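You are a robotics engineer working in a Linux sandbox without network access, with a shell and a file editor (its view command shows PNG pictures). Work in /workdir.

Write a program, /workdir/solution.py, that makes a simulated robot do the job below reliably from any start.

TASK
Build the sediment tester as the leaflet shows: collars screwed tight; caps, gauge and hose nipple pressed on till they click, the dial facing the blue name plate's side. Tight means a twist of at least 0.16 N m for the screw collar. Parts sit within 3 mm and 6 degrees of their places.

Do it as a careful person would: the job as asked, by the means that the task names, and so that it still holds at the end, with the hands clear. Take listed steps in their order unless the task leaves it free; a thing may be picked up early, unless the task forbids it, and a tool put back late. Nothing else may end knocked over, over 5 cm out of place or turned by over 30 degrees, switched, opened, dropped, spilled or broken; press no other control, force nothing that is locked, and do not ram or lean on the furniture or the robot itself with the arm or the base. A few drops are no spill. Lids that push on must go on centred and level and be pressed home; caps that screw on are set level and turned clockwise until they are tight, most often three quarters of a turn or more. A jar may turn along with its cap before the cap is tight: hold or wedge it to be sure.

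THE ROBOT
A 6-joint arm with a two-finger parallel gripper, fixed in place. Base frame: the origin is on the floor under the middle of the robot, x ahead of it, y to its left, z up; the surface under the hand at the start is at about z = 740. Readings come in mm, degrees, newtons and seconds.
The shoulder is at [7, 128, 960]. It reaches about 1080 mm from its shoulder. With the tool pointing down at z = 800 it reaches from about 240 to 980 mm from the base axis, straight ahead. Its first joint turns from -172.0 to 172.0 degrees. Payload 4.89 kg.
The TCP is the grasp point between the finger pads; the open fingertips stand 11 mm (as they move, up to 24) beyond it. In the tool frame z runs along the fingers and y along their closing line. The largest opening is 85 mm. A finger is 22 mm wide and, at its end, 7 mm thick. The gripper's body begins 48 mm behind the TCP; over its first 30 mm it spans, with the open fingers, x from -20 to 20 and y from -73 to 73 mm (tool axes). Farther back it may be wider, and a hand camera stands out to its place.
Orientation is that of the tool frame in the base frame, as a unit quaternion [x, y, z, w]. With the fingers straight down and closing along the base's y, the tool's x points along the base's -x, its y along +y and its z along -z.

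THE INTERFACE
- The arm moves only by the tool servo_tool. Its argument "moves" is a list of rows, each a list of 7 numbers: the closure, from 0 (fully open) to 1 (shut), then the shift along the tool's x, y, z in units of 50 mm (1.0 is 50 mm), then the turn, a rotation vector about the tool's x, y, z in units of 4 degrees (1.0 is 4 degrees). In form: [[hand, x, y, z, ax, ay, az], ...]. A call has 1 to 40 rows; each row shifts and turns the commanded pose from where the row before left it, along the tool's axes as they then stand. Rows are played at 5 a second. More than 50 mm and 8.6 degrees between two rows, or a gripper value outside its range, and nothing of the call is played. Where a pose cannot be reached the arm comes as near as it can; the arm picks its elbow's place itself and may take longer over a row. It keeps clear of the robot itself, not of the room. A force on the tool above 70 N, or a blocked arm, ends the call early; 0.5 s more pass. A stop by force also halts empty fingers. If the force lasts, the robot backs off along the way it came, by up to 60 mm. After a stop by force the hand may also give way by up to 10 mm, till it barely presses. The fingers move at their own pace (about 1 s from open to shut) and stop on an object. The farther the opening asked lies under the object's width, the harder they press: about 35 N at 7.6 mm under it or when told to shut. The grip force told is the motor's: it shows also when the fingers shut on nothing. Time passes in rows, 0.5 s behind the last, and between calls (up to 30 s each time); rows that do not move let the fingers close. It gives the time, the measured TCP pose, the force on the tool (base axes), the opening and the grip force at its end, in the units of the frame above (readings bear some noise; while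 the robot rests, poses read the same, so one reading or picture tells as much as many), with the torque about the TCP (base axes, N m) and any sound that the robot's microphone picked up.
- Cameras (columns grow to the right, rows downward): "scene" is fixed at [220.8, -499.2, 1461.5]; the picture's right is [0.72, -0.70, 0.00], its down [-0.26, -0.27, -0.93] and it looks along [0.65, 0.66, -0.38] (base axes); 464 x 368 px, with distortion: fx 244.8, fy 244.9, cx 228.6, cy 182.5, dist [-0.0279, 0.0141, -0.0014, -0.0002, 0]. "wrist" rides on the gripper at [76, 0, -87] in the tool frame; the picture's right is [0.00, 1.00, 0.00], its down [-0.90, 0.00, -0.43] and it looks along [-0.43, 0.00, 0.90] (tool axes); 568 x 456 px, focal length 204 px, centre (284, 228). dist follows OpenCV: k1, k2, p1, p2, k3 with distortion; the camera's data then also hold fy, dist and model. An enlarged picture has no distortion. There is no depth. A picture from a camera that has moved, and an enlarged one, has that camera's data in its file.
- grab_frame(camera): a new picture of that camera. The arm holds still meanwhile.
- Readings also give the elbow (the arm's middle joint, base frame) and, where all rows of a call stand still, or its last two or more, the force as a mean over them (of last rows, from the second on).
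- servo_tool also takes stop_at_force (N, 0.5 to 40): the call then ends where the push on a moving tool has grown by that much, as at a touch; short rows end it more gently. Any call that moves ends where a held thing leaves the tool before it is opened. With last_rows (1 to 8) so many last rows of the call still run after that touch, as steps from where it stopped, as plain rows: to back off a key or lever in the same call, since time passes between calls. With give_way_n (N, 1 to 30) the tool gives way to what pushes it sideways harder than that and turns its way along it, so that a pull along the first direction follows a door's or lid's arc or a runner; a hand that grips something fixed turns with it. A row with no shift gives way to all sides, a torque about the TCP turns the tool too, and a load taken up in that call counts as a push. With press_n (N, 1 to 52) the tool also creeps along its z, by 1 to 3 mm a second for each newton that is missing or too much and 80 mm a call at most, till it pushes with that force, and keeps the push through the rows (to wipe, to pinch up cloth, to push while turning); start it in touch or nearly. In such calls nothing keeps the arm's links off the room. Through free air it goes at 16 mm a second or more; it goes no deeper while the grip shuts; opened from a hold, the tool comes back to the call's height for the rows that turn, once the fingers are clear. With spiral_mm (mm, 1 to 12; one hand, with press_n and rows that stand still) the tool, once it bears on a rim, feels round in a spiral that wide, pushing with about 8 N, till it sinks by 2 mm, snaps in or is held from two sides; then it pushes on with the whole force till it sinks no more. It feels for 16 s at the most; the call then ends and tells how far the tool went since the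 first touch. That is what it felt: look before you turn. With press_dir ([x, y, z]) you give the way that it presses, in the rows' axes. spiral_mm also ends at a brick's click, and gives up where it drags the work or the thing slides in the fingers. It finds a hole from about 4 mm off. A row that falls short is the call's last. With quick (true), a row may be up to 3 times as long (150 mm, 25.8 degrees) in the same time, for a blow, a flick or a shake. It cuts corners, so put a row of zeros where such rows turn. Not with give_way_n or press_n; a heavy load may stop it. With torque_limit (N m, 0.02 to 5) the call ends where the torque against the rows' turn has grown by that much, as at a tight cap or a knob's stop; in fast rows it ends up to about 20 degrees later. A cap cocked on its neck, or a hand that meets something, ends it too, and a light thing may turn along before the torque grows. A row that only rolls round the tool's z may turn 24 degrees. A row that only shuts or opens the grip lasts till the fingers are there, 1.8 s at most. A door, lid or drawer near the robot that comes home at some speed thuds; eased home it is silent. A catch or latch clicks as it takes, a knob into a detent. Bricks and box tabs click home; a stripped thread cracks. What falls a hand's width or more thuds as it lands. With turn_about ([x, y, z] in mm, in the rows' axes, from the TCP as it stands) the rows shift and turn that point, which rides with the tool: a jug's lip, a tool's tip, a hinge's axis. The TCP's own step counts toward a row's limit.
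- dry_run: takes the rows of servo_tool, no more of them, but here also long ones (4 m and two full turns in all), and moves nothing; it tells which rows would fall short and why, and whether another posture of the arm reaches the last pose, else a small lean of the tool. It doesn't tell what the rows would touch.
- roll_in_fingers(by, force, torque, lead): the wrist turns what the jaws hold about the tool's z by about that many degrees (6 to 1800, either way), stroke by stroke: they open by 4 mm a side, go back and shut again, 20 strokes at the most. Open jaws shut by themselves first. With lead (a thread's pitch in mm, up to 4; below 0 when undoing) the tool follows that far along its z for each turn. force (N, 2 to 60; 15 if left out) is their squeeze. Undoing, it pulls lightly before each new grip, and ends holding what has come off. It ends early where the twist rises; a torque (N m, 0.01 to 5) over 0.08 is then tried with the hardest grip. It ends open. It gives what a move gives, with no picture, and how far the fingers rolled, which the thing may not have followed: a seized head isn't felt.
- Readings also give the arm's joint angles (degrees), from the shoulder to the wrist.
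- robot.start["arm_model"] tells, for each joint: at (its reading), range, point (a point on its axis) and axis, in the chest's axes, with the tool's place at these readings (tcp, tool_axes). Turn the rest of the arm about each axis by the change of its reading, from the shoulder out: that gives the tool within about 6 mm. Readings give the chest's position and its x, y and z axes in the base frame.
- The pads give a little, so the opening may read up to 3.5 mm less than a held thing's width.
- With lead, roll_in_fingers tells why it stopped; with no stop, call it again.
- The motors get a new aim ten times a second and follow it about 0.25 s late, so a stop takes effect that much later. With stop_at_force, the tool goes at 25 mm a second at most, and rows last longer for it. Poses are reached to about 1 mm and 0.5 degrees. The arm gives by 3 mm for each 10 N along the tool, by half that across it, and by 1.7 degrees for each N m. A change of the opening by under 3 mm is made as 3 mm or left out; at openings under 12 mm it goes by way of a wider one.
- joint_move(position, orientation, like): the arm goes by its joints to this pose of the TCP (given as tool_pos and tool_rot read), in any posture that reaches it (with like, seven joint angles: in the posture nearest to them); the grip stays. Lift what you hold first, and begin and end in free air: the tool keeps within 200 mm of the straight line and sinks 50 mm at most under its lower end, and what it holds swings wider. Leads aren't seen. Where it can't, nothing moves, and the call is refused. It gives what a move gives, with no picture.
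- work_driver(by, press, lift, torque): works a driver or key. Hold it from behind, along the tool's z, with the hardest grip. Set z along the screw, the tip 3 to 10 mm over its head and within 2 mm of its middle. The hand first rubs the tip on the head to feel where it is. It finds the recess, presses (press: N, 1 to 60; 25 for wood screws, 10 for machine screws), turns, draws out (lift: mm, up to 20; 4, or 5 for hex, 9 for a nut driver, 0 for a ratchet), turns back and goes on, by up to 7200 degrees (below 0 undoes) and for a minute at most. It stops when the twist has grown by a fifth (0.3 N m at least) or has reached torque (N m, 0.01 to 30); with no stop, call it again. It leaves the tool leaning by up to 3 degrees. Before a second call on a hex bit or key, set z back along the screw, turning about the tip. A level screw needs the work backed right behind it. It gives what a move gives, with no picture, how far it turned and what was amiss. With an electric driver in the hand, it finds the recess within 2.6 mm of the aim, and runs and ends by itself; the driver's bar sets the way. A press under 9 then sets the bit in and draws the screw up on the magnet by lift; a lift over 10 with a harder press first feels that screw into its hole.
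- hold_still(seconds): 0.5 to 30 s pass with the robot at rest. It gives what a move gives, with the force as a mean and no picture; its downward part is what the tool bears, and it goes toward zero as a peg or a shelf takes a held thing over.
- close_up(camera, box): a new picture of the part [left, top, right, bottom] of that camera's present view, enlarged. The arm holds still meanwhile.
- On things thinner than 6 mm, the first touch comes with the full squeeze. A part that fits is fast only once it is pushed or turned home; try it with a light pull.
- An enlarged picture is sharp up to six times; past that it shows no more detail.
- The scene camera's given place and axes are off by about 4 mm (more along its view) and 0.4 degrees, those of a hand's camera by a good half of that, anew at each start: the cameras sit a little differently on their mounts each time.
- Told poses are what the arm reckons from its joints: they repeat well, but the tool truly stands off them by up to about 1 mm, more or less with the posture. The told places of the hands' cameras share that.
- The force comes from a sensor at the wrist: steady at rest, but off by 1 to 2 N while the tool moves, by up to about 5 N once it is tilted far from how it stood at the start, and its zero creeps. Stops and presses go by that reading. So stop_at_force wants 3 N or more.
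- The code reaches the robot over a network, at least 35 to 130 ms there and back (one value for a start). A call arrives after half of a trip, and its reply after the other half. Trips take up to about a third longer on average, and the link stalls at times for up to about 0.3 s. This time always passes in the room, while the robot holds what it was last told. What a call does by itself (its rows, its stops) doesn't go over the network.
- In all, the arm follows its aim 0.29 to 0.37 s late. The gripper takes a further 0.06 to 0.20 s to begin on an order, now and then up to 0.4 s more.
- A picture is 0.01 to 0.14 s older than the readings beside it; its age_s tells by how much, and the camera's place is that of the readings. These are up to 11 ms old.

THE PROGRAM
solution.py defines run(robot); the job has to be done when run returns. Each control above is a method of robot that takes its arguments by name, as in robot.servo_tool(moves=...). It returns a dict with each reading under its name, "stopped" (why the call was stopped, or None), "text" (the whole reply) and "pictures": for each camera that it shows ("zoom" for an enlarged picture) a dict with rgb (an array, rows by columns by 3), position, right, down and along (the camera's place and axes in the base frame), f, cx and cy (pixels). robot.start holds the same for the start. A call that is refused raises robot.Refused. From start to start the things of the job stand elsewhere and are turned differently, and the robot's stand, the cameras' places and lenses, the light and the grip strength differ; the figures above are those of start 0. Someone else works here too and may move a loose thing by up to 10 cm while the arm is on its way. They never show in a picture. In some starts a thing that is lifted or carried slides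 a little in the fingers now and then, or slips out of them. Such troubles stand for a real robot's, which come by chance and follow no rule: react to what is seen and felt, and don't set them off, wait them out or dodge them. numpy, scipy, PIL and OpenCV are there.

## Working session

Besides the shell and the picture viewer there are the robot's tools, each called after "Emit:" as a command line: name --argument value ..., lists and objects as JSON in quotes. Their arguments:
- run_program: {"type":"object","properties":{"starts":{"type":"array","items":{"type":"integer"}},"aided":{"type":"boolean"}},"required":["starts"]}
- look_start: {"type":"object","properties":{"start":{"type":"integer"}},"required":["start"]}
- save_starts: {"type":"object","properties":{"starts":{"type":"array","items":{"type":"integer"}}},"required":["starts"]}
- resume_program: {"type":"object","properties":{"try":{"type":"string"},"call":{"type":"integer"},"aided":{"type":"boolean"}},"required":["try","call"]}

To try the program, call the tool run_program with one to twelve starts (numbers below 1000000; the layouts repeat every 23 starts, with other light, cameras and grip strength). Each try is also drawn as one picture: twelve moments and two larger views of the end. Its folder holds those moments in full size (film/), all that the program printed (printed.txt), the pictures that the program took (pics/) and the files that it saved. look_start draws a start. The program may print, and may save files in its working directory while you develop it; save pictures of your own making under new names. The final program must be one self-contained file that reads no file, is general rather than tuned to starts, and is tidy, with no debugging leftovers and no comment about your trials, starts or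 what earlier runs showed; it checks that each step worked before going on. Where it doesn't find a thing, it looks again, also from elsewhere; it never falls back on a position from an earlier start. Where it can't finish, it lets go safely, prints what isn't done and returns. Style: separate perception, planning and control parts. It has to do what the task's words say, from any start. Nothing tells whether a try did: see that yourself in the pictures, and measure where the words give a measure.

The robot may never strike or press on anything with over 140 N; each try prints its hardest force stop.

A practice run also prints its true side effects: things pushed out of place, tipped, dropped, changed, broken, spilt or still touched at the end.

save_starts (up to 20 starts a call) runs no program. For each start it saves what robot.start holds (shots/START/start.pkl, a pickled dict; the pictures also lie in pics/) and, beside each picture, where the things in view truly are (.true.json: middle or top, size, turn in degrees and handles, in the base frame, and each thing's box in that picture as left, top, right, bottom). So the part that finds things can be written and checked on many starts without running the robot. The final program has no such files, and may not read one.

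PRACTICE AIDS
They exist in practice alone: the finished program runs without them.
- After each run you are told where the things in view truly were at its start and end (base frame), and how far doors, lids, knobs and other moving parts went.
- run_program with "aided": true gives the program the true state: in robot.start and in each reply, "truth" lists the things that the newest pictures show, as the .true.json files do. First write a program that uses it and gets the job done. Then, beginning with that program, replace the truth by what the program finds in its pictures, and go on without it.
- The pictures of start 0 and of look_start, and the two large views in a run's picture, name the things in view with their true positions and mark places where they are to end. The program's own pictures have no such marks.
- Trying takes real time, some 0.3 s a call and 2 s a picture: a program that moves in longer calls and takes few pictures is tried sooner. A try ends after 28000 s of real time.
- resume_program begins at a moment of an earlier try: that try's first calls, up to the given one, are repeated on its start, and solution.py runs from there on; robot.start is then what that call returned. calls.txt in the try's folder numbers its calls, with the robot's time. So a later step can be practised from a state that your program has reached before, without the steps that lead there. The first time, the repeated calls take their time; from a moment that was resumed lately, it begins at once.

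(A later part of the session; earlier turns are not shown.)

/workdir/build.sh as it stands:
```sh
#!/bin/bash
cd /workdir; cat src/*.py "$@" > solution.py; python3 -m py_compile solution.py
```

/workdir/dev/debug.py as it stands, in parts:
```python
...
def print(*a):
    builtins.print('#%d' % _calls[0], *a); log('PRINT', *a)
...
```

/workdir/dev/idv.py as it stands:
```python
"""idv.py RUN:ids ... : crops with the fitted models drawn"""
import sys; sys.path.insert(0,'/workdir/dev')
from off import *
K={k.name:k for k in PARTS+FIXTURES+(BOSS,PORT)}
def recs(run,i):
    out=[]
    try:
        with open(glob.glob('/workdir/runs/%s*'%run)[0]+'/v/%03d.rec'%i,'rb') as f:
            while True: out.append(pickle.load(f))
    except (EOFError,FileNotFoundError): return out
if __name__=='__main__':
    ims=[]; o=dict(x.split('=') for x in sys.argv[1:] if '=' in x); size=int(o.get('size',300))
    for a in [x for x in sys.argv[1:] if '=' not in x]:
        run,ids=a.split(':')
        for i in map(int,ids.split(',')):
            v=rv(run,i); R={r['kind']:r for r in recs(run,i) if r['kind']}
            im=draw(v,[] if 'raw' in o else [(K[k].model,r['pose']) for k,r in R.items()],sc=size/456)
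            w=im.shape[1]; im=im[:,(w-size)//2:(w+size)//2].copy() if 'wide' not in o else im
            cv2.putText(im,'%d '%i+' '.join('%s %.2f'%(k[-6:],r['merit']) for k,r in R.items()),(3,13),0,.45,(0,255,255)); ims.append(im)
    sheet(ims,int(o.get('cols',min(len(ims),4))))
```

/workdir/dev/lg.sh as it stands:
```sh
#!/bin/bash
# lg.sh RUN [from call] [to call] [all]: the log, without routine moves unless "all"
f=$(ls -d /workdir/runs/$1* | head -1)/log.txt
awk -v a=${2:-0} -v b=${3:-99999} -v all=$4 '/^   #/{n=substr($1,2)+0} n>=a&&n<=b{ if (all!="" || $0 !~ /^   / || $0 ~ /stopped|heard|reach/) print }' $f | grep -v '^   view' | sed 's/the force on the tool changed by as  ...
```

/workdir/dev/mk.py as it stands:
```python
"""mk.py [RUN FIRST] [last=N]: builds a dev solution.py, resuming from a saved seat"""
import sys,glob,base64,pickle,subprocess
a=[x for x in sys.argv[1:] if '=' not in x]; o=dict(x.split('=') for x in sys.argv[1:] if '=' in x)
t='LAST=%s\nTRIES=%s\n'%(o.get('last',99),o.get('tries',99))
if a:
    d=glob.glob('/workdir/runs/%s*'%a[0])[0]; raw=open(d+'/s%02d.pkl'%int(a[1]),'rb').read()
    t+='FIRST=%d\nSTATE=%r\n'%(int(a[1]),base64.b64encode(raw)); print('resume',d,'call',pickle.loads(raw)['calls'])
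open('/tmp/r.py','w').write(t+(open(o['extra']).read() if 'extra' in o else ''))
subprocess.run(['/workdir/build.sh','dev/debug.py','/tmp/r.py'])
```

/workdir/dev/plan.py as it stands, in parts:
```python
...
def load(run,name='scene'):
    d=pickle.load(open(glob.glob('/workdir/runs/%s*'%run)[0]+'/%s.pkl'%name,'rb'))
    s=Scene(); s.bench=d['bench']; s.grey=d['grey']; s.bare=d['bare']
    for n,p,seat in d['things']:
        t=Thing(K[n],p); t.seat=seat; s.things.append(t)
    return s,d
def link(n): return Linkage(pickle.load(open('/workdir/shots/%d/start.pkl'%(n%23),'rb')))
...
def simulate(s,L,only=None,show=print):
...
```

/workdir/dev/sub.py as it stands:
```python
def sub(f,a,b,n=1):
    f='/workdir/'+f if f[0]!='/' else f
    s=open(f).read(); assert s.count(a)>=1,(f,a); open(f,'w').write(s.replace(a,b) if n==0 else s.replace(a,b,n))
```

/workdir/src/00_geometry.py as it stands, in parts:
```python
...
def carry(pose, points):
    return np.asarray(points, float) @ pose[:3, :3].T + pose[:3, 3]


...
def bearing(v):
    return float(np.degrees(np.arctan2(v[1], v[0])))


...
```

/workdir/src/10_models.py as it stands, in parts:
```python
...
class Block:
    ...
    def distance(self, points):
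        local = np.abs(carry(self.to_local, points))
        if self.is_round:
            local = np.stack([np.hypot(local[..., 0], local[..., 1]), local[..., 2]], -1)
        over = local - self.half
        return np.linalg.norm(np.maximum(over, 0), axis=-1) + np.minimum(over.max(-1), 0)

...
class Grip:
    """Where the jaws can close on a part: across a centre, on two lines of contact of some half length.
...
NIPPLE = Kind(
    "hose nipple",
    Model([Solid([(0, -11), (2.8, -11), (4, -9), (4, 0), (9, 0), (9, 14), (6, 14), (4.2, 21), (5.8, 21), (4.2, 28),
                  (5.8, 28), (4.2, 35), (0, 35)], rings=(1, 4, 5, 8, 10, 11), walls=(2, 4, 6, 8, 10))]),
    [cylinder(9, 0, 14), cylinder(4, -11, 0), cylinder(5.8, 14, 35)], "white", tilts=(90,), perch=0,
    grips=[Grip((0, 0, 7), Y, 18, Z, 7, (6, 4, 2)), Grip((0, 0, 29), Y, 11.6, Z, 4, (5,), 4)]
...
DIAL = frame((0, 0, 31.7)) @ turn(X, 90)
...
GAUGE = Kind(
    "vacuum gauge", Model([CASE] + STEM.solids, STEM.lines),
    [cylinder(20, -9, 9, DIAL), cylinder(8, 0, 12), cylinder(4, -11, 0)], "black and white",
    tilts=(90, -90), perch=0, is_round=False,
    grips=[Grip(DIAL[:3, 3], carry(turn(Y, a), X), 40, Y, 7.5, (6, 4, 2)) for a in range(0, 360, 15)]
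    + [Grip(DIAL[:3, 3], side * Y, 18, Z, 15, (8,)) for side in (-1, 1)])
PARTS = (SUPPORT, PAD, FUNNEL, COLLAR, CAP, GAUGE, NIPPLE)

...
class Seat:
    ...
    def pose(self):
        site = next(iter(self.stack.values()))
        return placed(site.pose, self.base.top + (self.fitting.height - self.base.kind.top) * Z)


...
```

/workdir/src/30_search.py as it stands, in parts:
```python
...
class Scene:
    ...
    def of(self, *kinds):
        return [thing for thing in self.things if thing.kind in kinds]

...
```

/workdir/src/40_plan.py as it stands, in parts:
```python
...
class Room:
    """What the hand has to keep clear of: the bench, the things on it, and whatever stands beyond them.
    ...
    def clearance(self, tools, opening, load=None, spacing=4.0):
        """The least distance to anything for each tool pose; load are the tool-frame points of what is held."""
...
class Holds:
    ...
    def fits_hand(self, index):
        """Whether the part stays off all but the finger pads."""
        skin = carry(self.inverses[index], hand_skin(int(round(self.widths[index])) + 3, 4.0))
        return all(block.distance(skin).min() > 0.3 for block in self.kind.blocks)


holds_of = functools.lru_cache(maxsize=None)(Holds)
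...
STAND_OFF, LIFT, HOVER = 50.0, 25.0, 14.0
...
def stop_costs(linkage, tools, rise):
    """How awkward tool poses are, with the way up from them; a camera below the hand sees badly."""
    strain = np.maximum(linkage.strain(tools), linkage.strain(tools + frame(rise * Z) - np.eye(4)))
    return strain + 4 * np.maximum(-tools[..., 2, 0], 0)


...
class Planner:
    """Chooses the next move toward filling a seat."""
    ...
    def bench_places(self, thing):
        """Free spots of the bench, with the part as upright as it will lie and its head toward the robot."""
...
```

Emit:
resume_program --try "030_start0" --call 246

```text
start 0: the program ran to its end; ended at 989 s after 246 calls; force stops 0; side effects: none; picture: runs/031_start0/film.png
truly, at the start (base frame, mm): tester manifold middle [603.0, 293.0, 780.0], turned 59.0 degrees; pad support middle [361.0, 628.0, 752.0], turned 85.0 degrees; cotton pad middle [342.0, 446.0, 771.0], turned -43.0 degrees; filter funnel middle [869.0, 109.0, 797.0], turned -44.0 degrees; pad support middle [489.0, 505.0, 758.0], turned -43.0 degrees; cotton pad middle [391.0, 400.0, 771.0], turned -43.0 degrees; filter funnel middle [930.0, 49.0, 797.0], turned -44.0 degrees; pad support middle [584.0, 492.0, 752.0], turned 77.0 degrees; cotton pad middle [441.0, 353.0, 771.0], turned -43.0 degrees; filter funnel middle [991.0, -10.0, 797.0], turned -44.0 degrees; screw collar middle [819.0, 57.0, 774.0], turned -44.0 degrees; dust cap middle [391.0, 499.0, 766.0], turned -43.0 degrees; screw collar middle [880.0, -2.0, 774.0], turned -44.0 degrees; dust cap middle [440.0, 452.0, 766.0], turned -43.0 degrees; screw collar middle [941.0, -62.0, 774.0], turned -44.0 degrees; dust cap middle [490.0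, 406.0, 766.0], turned -43.0 degrees
truly, at the end (base frame, mm): tester manifold middle [603.0, 293.0, 780.0], turned 59.0 degrees; filter funnel middle [603.0, 293.0, 863.0], turned -28.0 degrees; filter funnel middle [556.0, 216.0, 863.0], turned -34.0 degrees; filter funnel middle [649.0, 370.0, 863.0], turned 125.0 degrees; screw collar middle [603.0, 293.0, 826.0], turned -18.0 degrees; dust cap middle [649.0, 370.0, 899.0], turned -74.0 degrees; screw collar middle [556.0, 216.0, 826.0], turned -15.0 degrees; dust cap middle [556.0, 216.0, 899.0], turned -59.0 degrees; screw collar middle [650.0, 370.0, 826.0], turned -1.0 degrees; dust cap middle [603.0, 293.0, 899.0], turned -60.0 degrees; vacuum gauge middle [744.0, -53.0, 749.0], turned -157.0 degrees; hose nipple middle [741.0, 54.0, 749.0], turned -151.0 degrees; leaflet middle [870.0, 469.0, 873.0], turned -42.0 degrees; pad board middle [440.0, 452.0, 755.0], turned -43.0 degrees
#488 vacuum gauge: none lies where it can be taken
#490 vacuum gauge: none lies where it can be taken
#492 'stop for development'
#492 views 117 real 965 cpu 39
```

```bash
cd /workdir && dev/lg.sh 031 260 500 | grep -vE "^(HAND|SIGHT)" | cut -c1-140; cat dev/plan.py
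```

```text
 #260 t467 [604.6 292.8 857.7] F [-0.4 -0.3 0.7] Tw 0.00 w 56.1 34.3 stopped in row 13: FORCE
LOWER True [-0.01 0.49 1.01] F [-0.4 -0.3 0.7]
STAND v87 screw collar [603.73 293.61 819.99] d [-0.82 0.42 -0.5] axis [-1.3 -0.8] yaw 28.7 m 0.69
 #288 t542 [603.8 293.5 854.8] F [2.1 0.4 0.5] Tw -0.04 w 56.1 35.2 stopped in row 3: the torque grew by the amount asked
STAND v88 screw collar [603.75 293.48 814.11] d [0.02 -0.13 -0.58] axis [-1.3 -1.1] yaw 28.7 m 0.65
SEAT 10 screw collar try 1 call 293 08:39:10 cpu 4
PLAN 1.3s screw collar [880.5 -1.5 774.4] tilt 0 dir -0 seat [0. -0. 38.] [-0. 0. -1.] | lean 0 roll 5 open 70 c 0.7 | lean 0 roll -4 open 7
STAND v90 filter funnel [555.23 218.43 827.83] d [-0.79 1.77 -0.34] axis [0.9 1.5] yaw 14.1 m 0.56
STAND v91 filter funnel [556.2 216.65 827.72] d [0.97 -1.78 -0.11] axis [0.1 2.9] yaw 14.1 m 0.65
 #309 t584 [556.9 218.9 871.7] F [-0.6 -0.5 0.2] Tw -0.01 w 56.1 34.4 stopped in row 40: FORCE
LOWER False [-0.04 -1.24 13.96] F [-0.6 -0.5 0.2]
STAND v92 filter funnel [556.43 214.56 827.3] d [0.23 -2.09 -0.43] axis [0.2 2.7] yaw 14.1 m 0.72
STAND v93 filter funnel [556.45 214.49 826.94] d [0.02 -0.07 -0.36] axis [0.1 2.8] yaw 14.1 m 0.73
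 #320 t610 [556.9 216.2 857.6] F [0.2 -1.3 1.] Tw -0.01 w 56.1 34.6 stopped in row 12: FORCE
LOWER True [0.04 -1.4 0.65] F [0.2 -1.3 1.]
STAND v94 screw collar [556.5 216.59 819.29] d [-0.35 0.04 -0.43] axis [-0.7 -0.2] yaw 28.6 m 0.69
 #348 t684 [556.9 216.4 854.7] F [2.2 -0.8 1.4] Tw -0.13 w 54.3 35.1 stopped in row 4: the torque grew by the amount asked
STAND v95 screw collar [556.66 216.67 813.29] d [0.15 0.09 -0.09] axis [-0.6 -0.4] yaw 28.6 m 0.72
SEAT 11 screw collar try 1 call 352 08:43:25 cpu 7
PLAN 0.9s screw collar [941.6 -60.9 774.3] tilt 0 dir -0 seat [0. -0. 38.] [-0. 0. -1.] | lean 0 roll 2 open 70 c 0.8 | lean 0 roll 7 open 7
STAND v97 filter funnel [649.88 369.84 826.7] d [0.13 0.07 0.04] axis [-0.2 0.] yaw 178.7 m 0.69
STAND v98 filter funnel [649.91 369.96 826.8] d [0.04 0.12 0.1] axis [-0.2 -0.1] yaw 178.7 m 0.69
 #365 t725 [649.8 370. 856.3] F [-0.4 0.2 1.3] Tw -0.01 w 56.1 34.6 stopped in row 12: FORCE
LOWER True [0.38 -0.35 -0.39] F [-0.4 0.2 1.3]
STAND v99 screw collar [650.27 370.57 819.17] d [0.36 0.18 0.26] axis [-0.8 -0.3] yaw 28.8 m 0.70
 #392 t800 [650.6 371. 852.6] F [-0.4 0. 0.6] Tw -0.27 w 55.5 34.7 stopped in row 8: the torque grew by the amount asked
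STAND v100 screw collar [650.04 370.54 812.91] d [-0.23 -0.03 0.24] axis [-0.4 -0.4] yaw 28.8 m 0.69
SEAT 12 dust cap try 1 call 396 08:47:06 cpu 9
PLAN 1.2s dust cap [490.7 407.6 766.8] tilt 0 dir -0 seat [0. -0. 25.] [-0. 0. -1.] | lean 0 roll 0 open 54 c 1.3 | lean 0 roll 2 open 54 c 
STAND v102 filter funnel [603.5 293.63 827.2] d [-1.37 0.9 0.53] axis [-0.2 -0.] yaw 14.0 m 0.80
STAND v103 filter funnel [603.75 293.82 827.1] d [0.25 0.19 -0.1] axis [-0.4 -0.2] yaw 14.0 m 0.79
 #412 t833 [603.2 293.2 920.7] F [0.1 -0.5 1.2] Tw 0.00 w 38.7 34.9 stopped in row 11: FORCE
LOWER True [0.06 0.06 1.78] F [0.1 -0.5 1.2]
STAND v104 dust cap [603.23 293.34 894.59] d [-0.05 -0.07 -0.3] axis [-0.5 -0.2] yaw -16.0 m 0.77
 #418 t844 [604. 293.5 929.3] F [0.3 -0.3 2.3] Tw -0.02 w 0.0 25.1 heard: snap stopped in row 17: FORCE
 #420 t848 [602.2 293.1 929.3] F [0. -0.3 1.8] Tw 0.00 w 0.0 24.3 stopped in row 10: FORCE
STAND v105 dust cap [603.53 293.62 893.46] d [0.28 0.02 -0.34] axis [-0.4 -0.2] yaw -16.0 m 0.77
SEAT 13 dust cap try 1 call 422 08:48:15 cpu 11
PLAN 0.8s dust cap [440.9 454. 766.7] tilt 0 dir -0 seat [0. -0. 25.] [-0. 0. -1.] | lean 0 roll -8 open 54 c 1.3 | lean 0 roll -19 open 54 
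STAND v107 filter funnel [555.98 213.62 827.4] d [-0.47 -0.87 0.46] axis [0.1 2.7] yaw 14.1 m 0.87
STAND v108 filter funnel [555.3 214.77 827.47] d [-0.68 1.15 0.07] axis [0.7 1.8] yaw 14.1 m 0.87
 #440 t880 [557. 217.4 920.1] F [0. -0.4 1.4] Tw 0.01 w 39.9 34.4 stopped in row 13: FORCE
LOWER True [0.52 0.25 0.86] F [0. -0.4 1.4]
STAND v109 dust cap [556.05 217.04 894.63] d [0.14 -0.02 -0.41] axis [-0.4 -0.3] yaw -16.1 m 0.72
 #446 t892 [556.6 216.8 929.3] F [0.1 -0.6 2.6] Tw -0.01 w 0.0 24.8 heard: snap stopped in row 18: FORCE
 #448 t896 [554.8 216.6 929.5] F [0.3 -0.6 0.8] Tw 0.00 w 0.0 28.8 stopped in row 11: FORCE
STAND v110 dust cap [556.97 216.99 893.3] d [0.8 -0.19 -0.83] axis [-0.4 0.1] yaw -16.1 m 0.74
SEAT 14 dust cap try 1 call 450 08:49:21 cpu 13
PLAN 0.6s dust cap [391. 500.3 766.7] tilt 0 dir 0 seat [0. -0. 25.] [-0. 0. -1.] | lean 0 roll -1 open 54 c 1.3 | lean 0 roll 7 open 54 c 1
STAND v112 filter funnel [649.73 370.66 827.14] d [-0.18 0.7 0.33] axis [-0.2 -0.1] yaw 178.7 m 0.85
STAND v113 filter funnel [649.91 370.64 827.12] d [0.17 -0.02 -0.01] axis [-0.3 -0.1] yaw 178.7 m 0.84
 #466 t925 [650.4 370.1 925.8] F [0.6 -0.7 0.9] Tw 0.00 w 39.9 34.7 stopped in row 6: FORCE
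LOWER False [0.47 -0.16 6.89] F [0.6 -0.7 0.9]
STAND v114 filter funnel [649.58 370.57 827.4] d [-0.32 -0.07 0.28] axis [-0.3 -0.1] yaw 178.7 m 0.84
STAND v115 filter funnel [649.54 370.81 827.33] d [-0.04 0.24 -0.08] axis [-0.3 -0.2] yaw 178.7 m 0.84
 #478 t941 [650. 370. 920.4] F [0.4 -0.6 1.8] Tw -0.01 w 39.9 34.9 stopped in row 11: FORCE
LOWER True [0.45 -0.19 1.31] F [0.4 -0.6 1.8]
STAND v116 dust cap [648.9 370.21 894.55] d [0.18 0.28 -0.32] axis [-0.5 -0.2] yaw -31.3 m 0.77
 #484 t952 [648.9 370.3 929.2] F [0.4 -0.5 2.6] Tw -0.03 w 0.0 25.0 heard: snap stopped in row 20: FORCE
 #486 t956 [648.1 369.7 929.3] F [1.3 -0.2 1.1] Tw -0.02 w 0.0 25.4 stopped in row 11: FORCE
STAND v117 dust cap [649.7 370.49 893.38] d [0.53 -0. -0.64] axis [-0.4 -0.3] yaw -31.3 m 0.77
SEAT 15 vacuum gauge try 1 call 488 08:50:47 cpu 16
PLAN 12.1s NONE
PRINT vacuum gauge: none lies where it can be taken
SEAT 15 vacuum gauge try 2 call 490 08:51:14 cpu 28
PLAN 11.3s NONE
PRINT vacuum gauge: none lies where it can be taken
SEAT 15 vacuum gauge try 3 call 492 08:51:37 cpu 39
PRINT 'stop for development'
PRINT views 117 real 965 cpu 39
import sys,time; sys.path.insert(0,'/workdir/dev')
from off import *
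K={k.name:k for k in PARTS+FIXTURES+(BOSS,PORT)}
def load(run,name='scene'):
    d=pickle.load(open(glob.glob('/workdir/runs/%s*'%run)[0]+'/%s.pkl'%name,'rb'))
    s=Scene(); s.bench=d['bench']; s.grey=d['grey']; s.bare=d['bare']
    for n,p,seat in d['things']:
        t=Thing(K[n],p); t.seat=seat; s.things.append(t)
    return s,d
def link(n): return Linkage(pickle.load(open('/workdir/shots/%d/start.pkl'%(n%23),'rb')))
def desc(L,st):
    t=st.tool
    return 'lean %2.0f roll %4.0f open %.0f c %.1f'%(angle_between(t[:3,2],-Z),L.roll(t),st.opening,st.cost)
def simulate(s,L,only=None,show=print):
    P=Planner(s,L); ok=True
    for seat in seats_on(s.of(MANIFOLD)[0]):
        if only and seat.kind not in only:
            t=[t for t in s.of(seat.kind) if not t.seat][0]; t.pose=seat.pose; t.seat=seat; seat.stack[t.kind]=t; continue
        for n in range(5):
            t0=time.time(); p=P.next_transfer(seat)
            if not p: show(seat.kind.name,'NO PLAN'); ok=False; break
            t=p.thing
            show('%-13s %s tilt %3.0f %.1fs %s H %s %s | %s | %s'%(t.kind.name,np.round(t.middle),t.tilt,time.time()-t0,'seat' if p.places.final else 'port' if p.places.seat else 'park',np.round(p.held[:3,3]),np.round(p.held[:3,2],1),desc(L,p.take),desc(L,p.leave)))
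            t.pose=p.leave.tool@p.held
            if p.places.final:
                t.seat=seat; seat.stack[t.kind]=t; t.pose=shifted(seat.pose,-5.9*Z*(t.kind is COLLAR)); break
        else: ok=False
    return ok
if __name__=='__main__':
    s,d=load(sys.argv[1]); simulate(s,link(int(sys.argv[2])))
```

```bash
cd /workdir && cat dev/off.py | head -40; python3 dev/idv.py 030:59,63,67,60,64,68 size=420 cols=3
```

```text
import sys,glob,pickle,json
G={}
exec(compile(''.join(open(f).read() for f in sorted(glob.glob('/workdir/src/*.py'))),'solution','exec'),G)
globals().update(G)
np.set_printoptions(precision=2,suppress=True,linewidth=150)
def oldview(n,d='runs/006_start0',dt=(1.5,-.8,3.1)):
    p=pickle.load(open(f'/workdir/{d}/{n}.pkl','rb')); t,R=p['tool']
    return View(p['rgb'],frame(p['position']+R@np.array(dt),np.column_stack([p['right'],p['down'],p['along']])),p['f'],p['cx'],p['cy'],frame(t,R),p['w'])
def draw(v,items,crop=None,sc=1,text=''):
    im=(255*(v.rgb[:,:,::-1]/255.)**.7).astype(np.uint8).copy()
    if sc!=1: im=cv2.resize(im,None,fx=sc,fy=sc,interpolation=cv2.INTER_CUBIC if sc>1 else cv2.INTER_AREA)
    for m,T in items:
        P,_=visible_edges(v,m,T)
        for u in (v.project(carry(T,P))+.5)*sc-.5:
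            cv2.circle(im,tuple(np.round(u*8).astype(int)),6,(0,0,255),-1,cv2.LINE_AA,3)
    if text: cv2.putText(im,text,(3,13),0,.45,(0,255,255))
    return im
def sheet(ims,cols,f='/tmp/m.png'):
    h=max(i.shape[0] for i in ims); w=max(i.shape[1] for i in ims)
    M=np.zeros(((len(ims)+cols-1)//cols*h,cols*w,3),np.uint8)
    for k,i in enumerate(ims): M[k//cols*h:k//cols*h+i.shape[0],k%cols*w:k%cols*w+i.shape[1]]=i
    cv2.imwrite(f,M)
def rv(run,i,error=None):
    d=pickle.load(open((glob.glob('/workdir/runs/%s*'%run)[0])+'/v/%03d.pkl'%i,'rb'))
    pose=d['pose'] if error is None else d['pose']@inverse(d['error'])@error
    v=View(cv2.imdecode(d['png'],1),pose,d['f'],*d['c'],d['tool'],d['w']); v.error=d['error']; v.id=i; return v
def survey(s):
    out=[]
    for f in sorted(glob.glob(f'/workdir/runs/005_start{s}/pics/*zoom.png')):
        p=json.load(open(f[:-4]+'.json')); told=Camera.told_pose(p)
        mount=frame((76,0,-87),np.column_stack([[0,1,0],[-.9035,0,-.4286],[-.4286,0,.9035]]))
        out.append(View(cv2.imread(f)[:,:,::-1].copy(),told,p['f'],p['cx'],p['cy'],told@inverse(mount),85))
    return out
```

View /tmp/m.png

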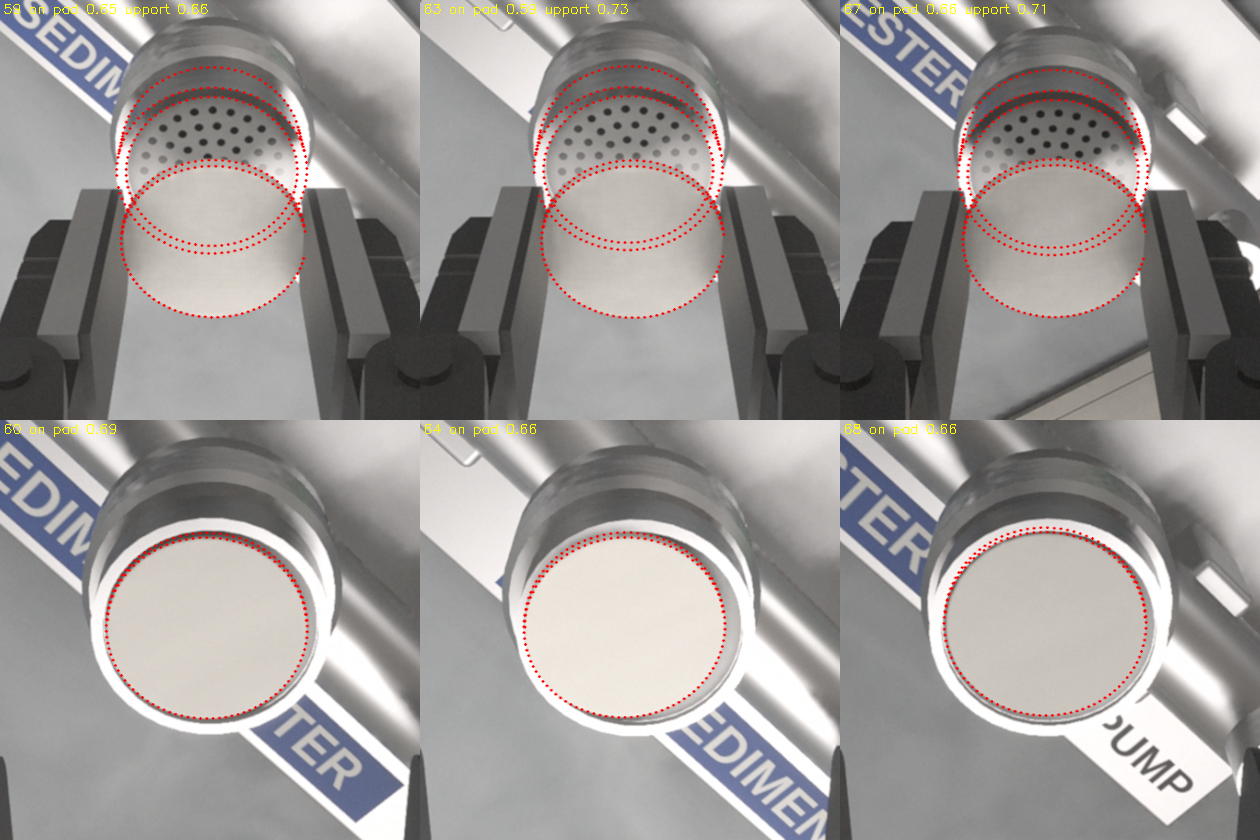

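```bash
cd /workdir && cat > /tmp/a.py <<'E'
import sys; sys.path.insert(0,'/workdir/dev')
from plan import *
s,d=load('031','s15'); L=link(0)
g=s.of(GAUGE)[0]; print(g.pose, len(s.bare), s.bench)
room=Room(L,s.bench,s.things,g)
for t in s.things:
    dd=min(b.distance(carry(g.pose,GAUGE.model.skin)).min() for b in t.blocks)
    if dd<80: print(t.kind.name,t.middle,bearing(t.pose[:3,0]),dd)
P=Planner(s,L); bp=P.bench_places(g); print(bp and (len(bp.poses),bp.costs.min()))
H=holds_of(GAUGE); tk=g.pose@H.inverses; c=stop_costs(L,tk,LIFT)+H.costs
for i in np.argsort(c)[:400:8]:
    print(i,H.widths[i],H.poses[i][:3,3].round(),H.poses[i][:3,2].round(1),'%.1f'%c[i],[round(float(room.clearance([tk[i]],H.widths[i]+p)[0]),1) for p in (0,5,14)],H.fits_hand(i))
E
python3 /tmp/a.py | head -40; python3 dev/idv.py 029:41,43,42,44 size=400 cols=4
```

```text
[[ -0.92   0.01  -0.39 752.62]
 [ -0.39   0.03   0.92 -71.68]
 [  0.01   1.    -0.02 749.4 ]
 [  0.     0.     0.     1.  ]] 383 740.3538385519522
funnel board [880.71  -1.4  750.32] 135.79545279211771 2.4075387564166135
vacuum gauge [744.73 -53.04 748.96] -157.08436256913694 -1.5000000000001918
hose nipple [741.55  54.53 749.21] -60.29360587250506 62.33403878978593
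(108, np.float64(3.0001279828909633))
13824 40 [-16. -27.  16.] [0.5 0.9 0. ] 0.7 [-9.5, -8.8, -8.7] False
12969 40 [-22. -22.  13.] [0.7 0.7 0.1] 0.7 [-9.5, -9.8, -10.0] False
14697 40 [ -8. -31.  15.] [0.3 1.  0. ] 0.8 [-7.4, -8.6, -9.0] False
15885 40 [ -0. -32.  16.] [0. 1. 0.] 0.8 [-2.3, -3.4, -4.9] False
16641 40 [  8. -31.  17.] [-0.3  1.  -0. ] 0.8 [0.3, 1.0, 2.4] False
10368 40 [-32.   0.  16.] [ 1. -0. -0.] 0.8 [-9.3, -9.6, -8.5] True
20304 40 [-31.   8.  16.] [ 1.  -0.3 -0. ] 0.9 [-9.2, -8.5, -8.3] True
17721 40 [-16.  27.  14.] [ 0.5 -0.9  0.1] 0.9 [0.9, 1.6, 3.1] False
8640 40 [-27.  16.  16.] [ 0.9 -0.5 -0. ] 0.9 [-6.6, -8.1, -7.3] True
450 40 [-31.   0.   8.] [ 1.  -0.   0.3] 0.9 [-8.2, -9.1, -9.7] True
20322 40 [-30.   8.   8.] [ 0.9 -0.3  0.2] 1.0 [-7.1, -8.1, -9.3] True
4770 40 [ -8. -31.  14.] [0.2 1.  0.1] 1.0 [-7.8, -8.9, -9.4] False
7563 40 [ 16. -27.  18.] [-0.5  0.9  0. ] 1.0 [3.8, 4.5, 5.4] False
8658 40 [-27.  16.   9.] [ 0.8 -0.5  0.2] 1.0 [-5.7, -5.2, -7.3] True
5952 40 [ -0. -32.  18.] [0. 1. 0.] 1.0 [-2.6, -3.2, -4.7] False
6714 40 [  8. -31.  18.] [-0.2  1.  -0.1] 1.0 [-0.9, -0.3, 1.1] False
7794 40 [-22.  22.  10.] [ 0.7 -0.7  0.2] 1.0 [-0.2, -0.6, -2.0] False
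16317 40 [ 0. 32. 16.] [-0. -1. -0.] 1.1 [-0.8, -1.7, -3.2] False
20307 40 [-31.   8.  18.] [ 1.  -0.3 -0. ] 1.1 [-7.2, -8.1, -9.9] True
18378 40 [ 22. -22.  22.] [-0.7  0.7 -0.2] 1.1 [-2.8, -4.0, -5.2] False
19443 40 [-27.  16.  18.] [ 0.9 -0.5 -0. ] 1.1 [-6.6, -6.3, -7.3] True
19236 40 [ 27. -16.  22.] [-0.9  0.5 -0.1] 1.2 [-7.0, -7.9, -7.6] True
18579 40 [-22.  22.  18.] [ 0.7 -0.7 -0. ] 1.2 [-1.0, -1.9, -3.6] False
3045 40 [-22. -22.  12.] [0.7 0.7 0.2] 1.2 [-9.6, -10.0, -9.6] False
20325 40 [-30.   8.  10.] [ 0.9 -0.3  0.2] 1.2 [-6.5, -7.8, -9.0] True
20100 40 [30. -8. 22.] [-1.   0.3 -0.1] 1.2 [-8.8, -8.4, -9.0] True
13830 40 [-16. -27.  20.] [0.5 0.9 0. ] 1.2 [-6.3, -8.2, -8.5] False
8661 40 [-27.  16.  11.] [ 0.8 -0.5  0.2] 1.2 [-4.0, -4.9, -7.3] True
5946 40 [ -0. -32.  20.] [0. 1. 0.] 1.2 [-1.3, -2.3, -3.4] False
11034 40 [31. -0. 24.] [-1.   0.  -0.3] 1.3 [-9.4, -9.6, -9.6] True
6051 40 [-8. 31. 18.] [ 0.3 -1.  -0. ] 1.3 [3.7, 4.4, 4.9] False
2187 40 [-25. -16.   6.] [0.8 0.5 0.3] 1.3 [-9.6, -9.7, -9.8] True
```

View /tmp/m.png

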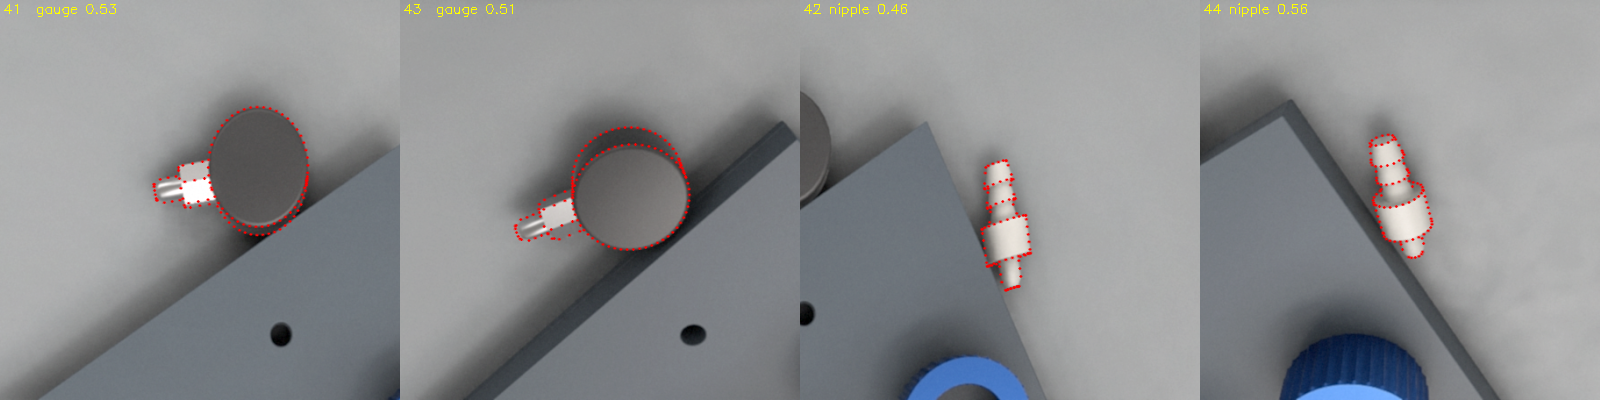

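```bash
cd /workdir && python3 - <<'E'
import sys; sys.path.insert(0,'dev')
from sub import sub
sub('src/10_models.py','''    + [Grip(DIAL[:3, 3], side * Y, 18, Z, 15, (8,)) for side in (-1, 1)])''','''    + [Grip(DIAL[:3, 3], side * Y, 18, Z, 15, (8,)) for side in (-1, 1)]
    + [Grip((0, 0, 5), X, 14, Z, 5, (6, 4), 3), Grip((0, 0, 20.3), Z, 62.6, Y, 3, (6,), 5)])''')
E
cat > /tmp/a.py <<'E'
import sys; sys.path.insert(0,'/workdir/dev')
from plan import *
s,d=load('031','s00') if 0 else load('029','s00'); L=link(0)
simulate(s,L,only=(GAUGE,NIPPLE))
E
python3 /tmp/a.py
```

```text
vacuum gauge  [745. -53. 749.] tilt  91 10.0s park H [ 0.  0. 20.] [1. 0. 0.] | lean  2 roll   51 open 28 c 1.1 | lean  0 roll  -12 open 28 c 4.3
vacuum gauge  [663. 112. 749.] tilt  90 0.5s seat H [-27.   8.  35.] [ 0.8 -0.3 -0.5] | lean 30 roll    3 open 54 c 5.2 | lean 61 roll -137 open 49 c 6.1
hose nipple   [742.  55. 749.] tilt  89 5.3s park H [-7. 12. 15.] [ 0.2 -1.  -0. ] | lean  1 roll   42 open 60 c 1.9 | lean  0 roll   66 open 60 c 4.5
hose nipple   [663. 112. 749.] tilt  90 1.5s seat H [-18.  -0.  37.] [ 0.8  0.  -0.6] | lean 38 roll  -14 open 26 c 6.8 | lean 52 roll -120 open 26 c 4.5
```

```bash
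cd /workdir && python3 dev/mk.py 031 15 tries=4
```

```text
resume /workdir/runs/031_start0 call 488
```

Emit:
resume_program --try "031_start0" --call 488

```text
start 0: the program ran to its end; ended at 1173 s after 109 calls; force stops 0; side effects: none; picture: runs/032_start0/film.png
truly, at the start (base frame, mm): tester manifold middle [603.0, 293.0, 780.0], turned 59.0 degrees; pad support middle [361.0, 628.0, 752.0], turned 85.0 degrees; cotton pad middle [342.0, 446.0, 771.0], turned -43.0 degrees; filter funnel middle [869.0, 109.0, 797.0], turned -44.0 degrees; pad support middle [489.0, 505.0, 758.0], turned -43.0 degrees; cotton pad middle [391.0, 400.0, 771.0], turned -43.0 degrees; filter funnel middle [930.0, 49.0, 797.0], turned -44.0 degrees; pad support middle [584.0, 492.0, 752.0], turned 77.0 degrees; cotton pad middle [441.0, 353.0, 771.0], turned -43.0 degrees; filter funnel middle [991.0, -10.0, 797.0], turned -44.0 degrees; screw collar middle [819.0, 57.0, 774.0], turned -44.0 degrees; dust cap middle [391.0, 499.0, 766.0], turned -43.0 degrees; screw collar middle [880.0, -2.0, 774.0], turned -44.0 degrees; dust cap middle [440.0, 452.0, 766.0], turned -43.0 degrees; screw collar middle [941.0, -62.0, 774.0], turned -44.0 degrees; dust cap middle [490.0, 406.0, 766.0], turned -43.0 degrees
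truly, at the end (base frame, mm): tester manifold middle [603.0, 293.0, 780.0], turned 59.0 degrees; filter funnel middle [603.0, 293.0, 863.0], turned -28.0 degrees; filter funnel middle [556.0, 216.0, 863.0], turned -34.0 degrees; filter funnel middle [649.0, 370.0, 863.0], turned 125.0 degrees; screw collar middle [603.0, 293.0, 826.0], turned -18.0 degrees; dust cap middle [649.0, 370.0, 899.0], turned -74.0 degrees; screw collar middle [556.0, 216.0, 826.0], turned -15.0 degrees; dust cap middle [556.0, 216.0, 899.0], turned -59.0 degrees; screw collar middle [650.0, 370.0, 826.0], turned -1.0 degrees; dust cap middle [603.0, 293.0, 899.0], turned -60.0 degrees; vacuum gauge middle [521.0, 158.0, 818.0], turned -121.0 degrees; hose nipple middle [685.0, 428.0, 810.0], turned 101.0 degrees; leaflet middle [870.0, 469.0, 873.0], turned -42.0 degrees; pad board middle [440.0, 452.0, 755.0], turned -43.0 degrees; glove pack middle [576.0, 817.0, 777.0], turned -45.0 degrees
#597 views 135 real 285 cpu 25
```

```bash
cd /workdir && dev/lg.sh 032 488 600 | cut -c1-160
```

```text
SEAT 15 vacuum gauge try 1 call 488 09:09:48 cpu 1
PLAN 10.0s vacuum gauge [744.7 -53. 749.] tilt 91 dir 113 park [0. 0. 20.] [1. 0. 0.] | lean 2 roll 51 open 28 c 1.1 | lean 0 roll -12 open 28 c 4.3
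SIGHT v118 vacuum gauge [744.6 -53. 748.5] tilt 90 dir 114 d [0.06 0.14 -1.04] rot 4.5 m 0.62
HAND v119 vacuum gauge [-0.69 0.4 19.04] d [-0.05 0.36 -0.83] rot [1.9 -1. 0.1] m 0.80
 #512 t1004 [683. 114.4 767.9] F [0.8 -0.3 1.] Tw -0.01 w 13.2 35.0 stopped in row 8: FORCE
LOWER True [-0.54 -0.08 -0.49] F [0.8 -0.3 1.]
SEAT 15 vacuum gauge try 2 call 514 09:10:53 cpu 12
PLAN 0.5s vacuum gauge [663.1 111.9 749.] tilt 90 dir -170 seat [-27. 8. 35.] [0.8 -0.3 -0.5] | lean 30 roll 3 open 54 c 5.7 | lean 61 roll -137 open 
IDENT v120 vacuum gauge [663.4 111.8 749.4] tilt 91 dir -170 merit 0.71 1.0s
SIGHT v120 vacuum gauge [663.4 111.8 749.4] tilt 91 dir -170 d [0.31 -0.19 0.7] rot 180.0 m 0.00
SEAT 15 vacuum gauge try 3 call 516 09:10:58 cpu 13
PLAN 0.5s vacuum gauge [663.4 111.8 749.4] tilt 91 dir -170 seat [-22. -8. 33.] [0.8 0.3 -0.5] | lean 31 roll -30 open 54 c 4.9 | lean 61 roll -2 open
SIGHT v121 vacuum gauge [663.3 111.7 749.6] tilt 91 dir -170 d [-0.19 0.01 0.26] rot 0.6 m 0.68
STAND v122 port [521.21 158.11 798.07] d [-3.48 -0.09 0.07] axis [0. -0.] yaw 58.8 m 0.70
HAND v123 vacuum gauge [-20.96 -8.42 33.42] d [0.26 -0.29 -0.11] rot [0.3 -0.4 0.5] m 0.61
STAND v123 port [521.22 158.07 798.09] d [0.01 -0.04 0.02] axis [0.1 -0.1] yaw 58.8 m 0.70
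 #532 t1041 [536.8 147.4 834.8] F [1.9 2.2 3.7] Tw 0.08 w 39.6 35.0 stopped in row 14: FORCE
LOWER True [0.36 -0.33 0.75] F [1.9 2.2 3.7]
STAND v124 vacuum gauge [521.5 157.82 798.91] d [0.13 -0.08 -0.13] axis [-0.3 0.5] yaw 59.4 m 0.67
 #545 t1068 [521.1 157.7 873.] F [-0.1 0.1 1.6] Tw 0.00 w 0.0 28.1 heard: snap stopped in row 17: FORCE
 #547 t1072 [521.2 157.5 873.1] F [0.9 -0.5 1.7] Tw -0.02 w 0.0 27.3 stopped in row 10: FORCE
STAND v125 vacuum gauge [521.48 158.5 798.09] d [0.25 0.43 -0.] axis [0.5 -0.4] yaw 58.6 m 0.51
SEAT 16 hose nipple try 1 call 549 09:12:20 cpu 15
PLAN 5.1s hose nipple [741.6 54.5 749.2] tilt 89 dir -150 park [-7. 12. 15.] [0.2 -1. -0.] | lean 1 roll 42 open 60 c 1.9 | lean 0 roll 66 open 60 c 4
SIGHT v126 hose nipple [741.6 54.6 749.1] tilt 90 dir -151 d [0.14 -0.08 0.24] rot 1.7 m 0.48
HAND v127 hose nipple [-8.36 12.45 14.9] d [-0.47 0.49 -0.06] rot [-0.2 -0.4 -0.4] m 0.41
 #561 t1101 [660.9 116.7 764.4] F [0.2 -0.2 1.9] Tw -0.00 w 44.4 34.9 stopped in row 8: FORCE
LOWER True [0.23 -0.02 -0.1] F [0.2 -0.2 1.9]
SEAT 16 hose nipple try 2 call 563 09:12:54 cpu 20
PLAN 1.2s hose nipple [663.6 111.5 749.3] tilt 90 dir -170 seat [-18. -0. 37.] [0.8 0. -0.6] | lean 38 roll -14 open 26 c 7.2 | lean 52 roll -120 open
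SIGHT v128 hose nipple [665.4 104.5 749.] tilt 90 dir -171 d [1.82 -7.1 -0.32] rot 0.6 m 0.58
SEAT 16 hose nipple try 3 call 565 09:13:00 cpu 22
PLAN 1.2s hose nipple [665.4 104.5 749.] tilt 90 dir -171 seat [-18. -0. 37.] [0.8 0. -0.6] | lean 38 roll -14 open 26 c 8.0 | lean 52 roll -120 open 
SIGHT v129 hose nipple [665.6 104.8 748.8] tilt 90 dir -170 d [0.16 0.3 -0.19] rot 0.1 m 0.60
STAND v130 port [685.3 428.78 798.13] d [-2.98 0.22 0.13] axis [-0.2 0.1] yaw 58.8 m 0.85
HAND v131 hose nipple [-18.19 0.13 38.52] d [-0.58 0.33 0.2] rot [0.1 -0.2 0.4] m 0.50
STAND v131 port [685.11 428.9 798.36] d [-0.19 0.12 0.23] axis [-0.4 0.1] yaw 58.8 m 0.86
 #579 t1138 [669.3 438.6 842.1] F [-1.8 0.4 -1.7] Tw -0.04 w 10.8 34.7 stopped in row 8: FORCE
LOWER False [-0.54 -0.04 6.8] F [-1.8 0.4 -1.7]
STAND v132 port [685.01 429.17 798.43] d [-0.09 0.27 0.07] axis [-0.4 0.1] yaw 58.8 m 0.87
HAND v133 hose nipple [-18.42 0.16 38.79] d [-0.22 0.03 0.27] rot [-0. 0.1 -0.] m 0.53
STAND v133 port [685.26 429. 798.14] d [0.24 -0.17 -0.29] axis [-0.5 0.1] yaw 58.8 m 0.86
 #587 t1150 [669.5 438.7 837.] F [-2.4 -0.3 -2.1] Tw -0.05 w 10.8 34.8 stopped in row 12: FORCE
LOWER True [-0.79 -0.11 1.42] F [-2.4 -0.3 -2.1]
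STAND v134 hose nipple [685.5 428.45 798.51] d [-0.5 0.26 -0.27] axis [-0.9 0.4] yaw 58.6 m 0.47
 #593 t1167 [685.4 429.3 856.3] F [-0.6 -0.5 3.8] Tw -0.02 w 0.0 25.2 heard: snap stopped in row 20: FORCE
 #595 t1171 [684.1 428.4 856.4] F [0.2 -0.3 0.9] Tw 0.01 w 0.0 24.7 stopped in row 11: FORCE
STAND v135 hose nipple [685.57 428.76 797.8] d [0.31 -0.25 -0.34] axis [-1.2 -0.6] yaw 58.5 m 0.53
PRINT views 135 real 285 cpu 25
```

View /workdir/runs/032_start0/film.png

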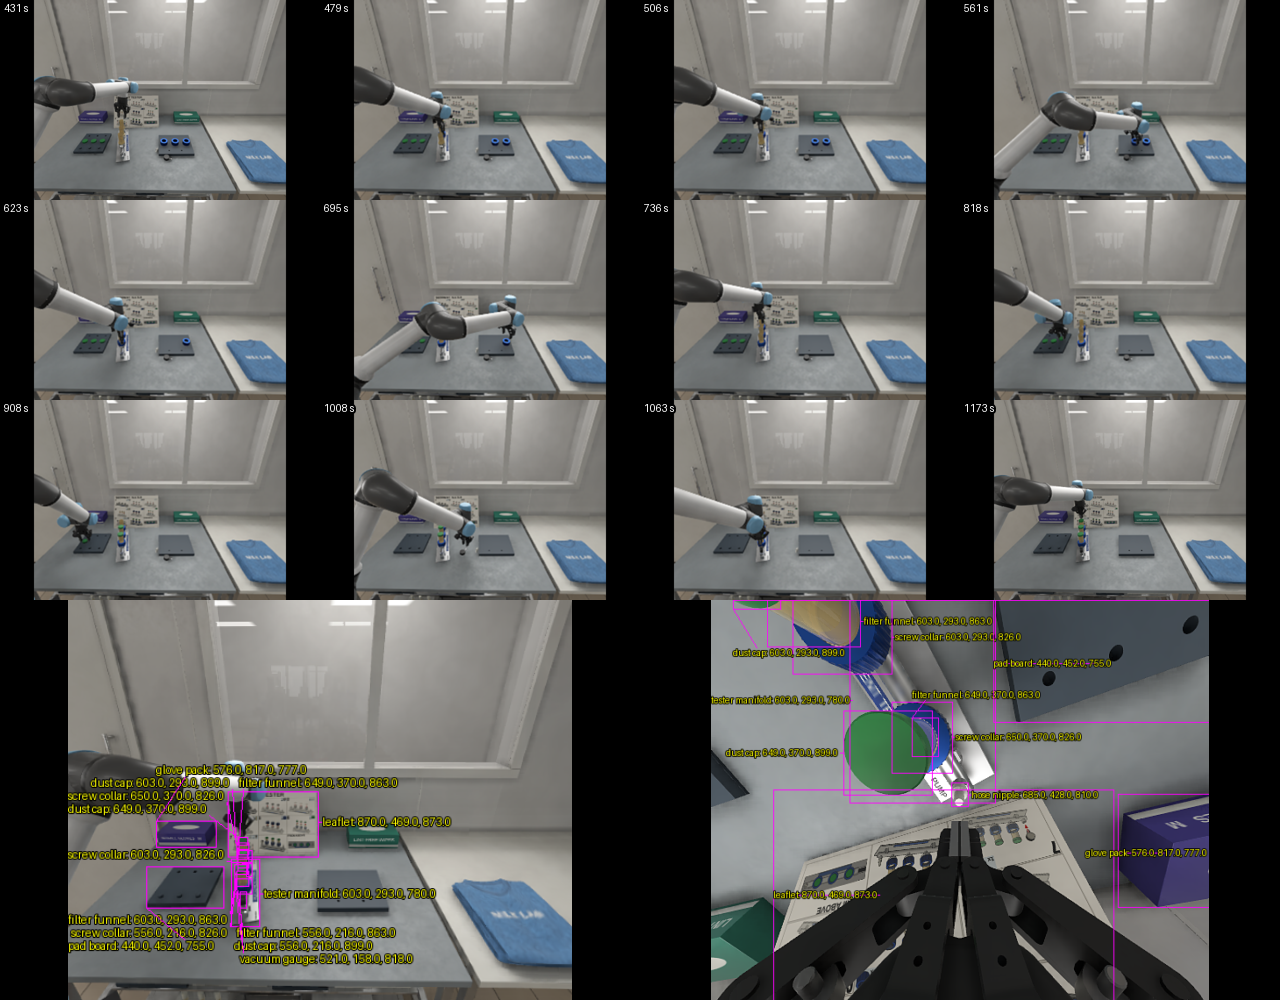

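```bash
cd /workdir && python3 dev/idv.py 032:118,119,120,121,123,124,125,128 size=380 cols=4 raw=1; python3 - <<'E'
import json,glob
for s in range(23):
    seen={}
    for f in glob.glob(f'/workdir/shots/{s}/pics/*.true.json'):
        d=json.load(open(f))
        for t in (d if isinstance(d,list) else d.get('things',d)):
            if 'gauge' in t.get('name',''): seen=t
    if s<2 or s==6: print(s,seen)
E
```

```text
0 {}
1 {}
6 {}
```

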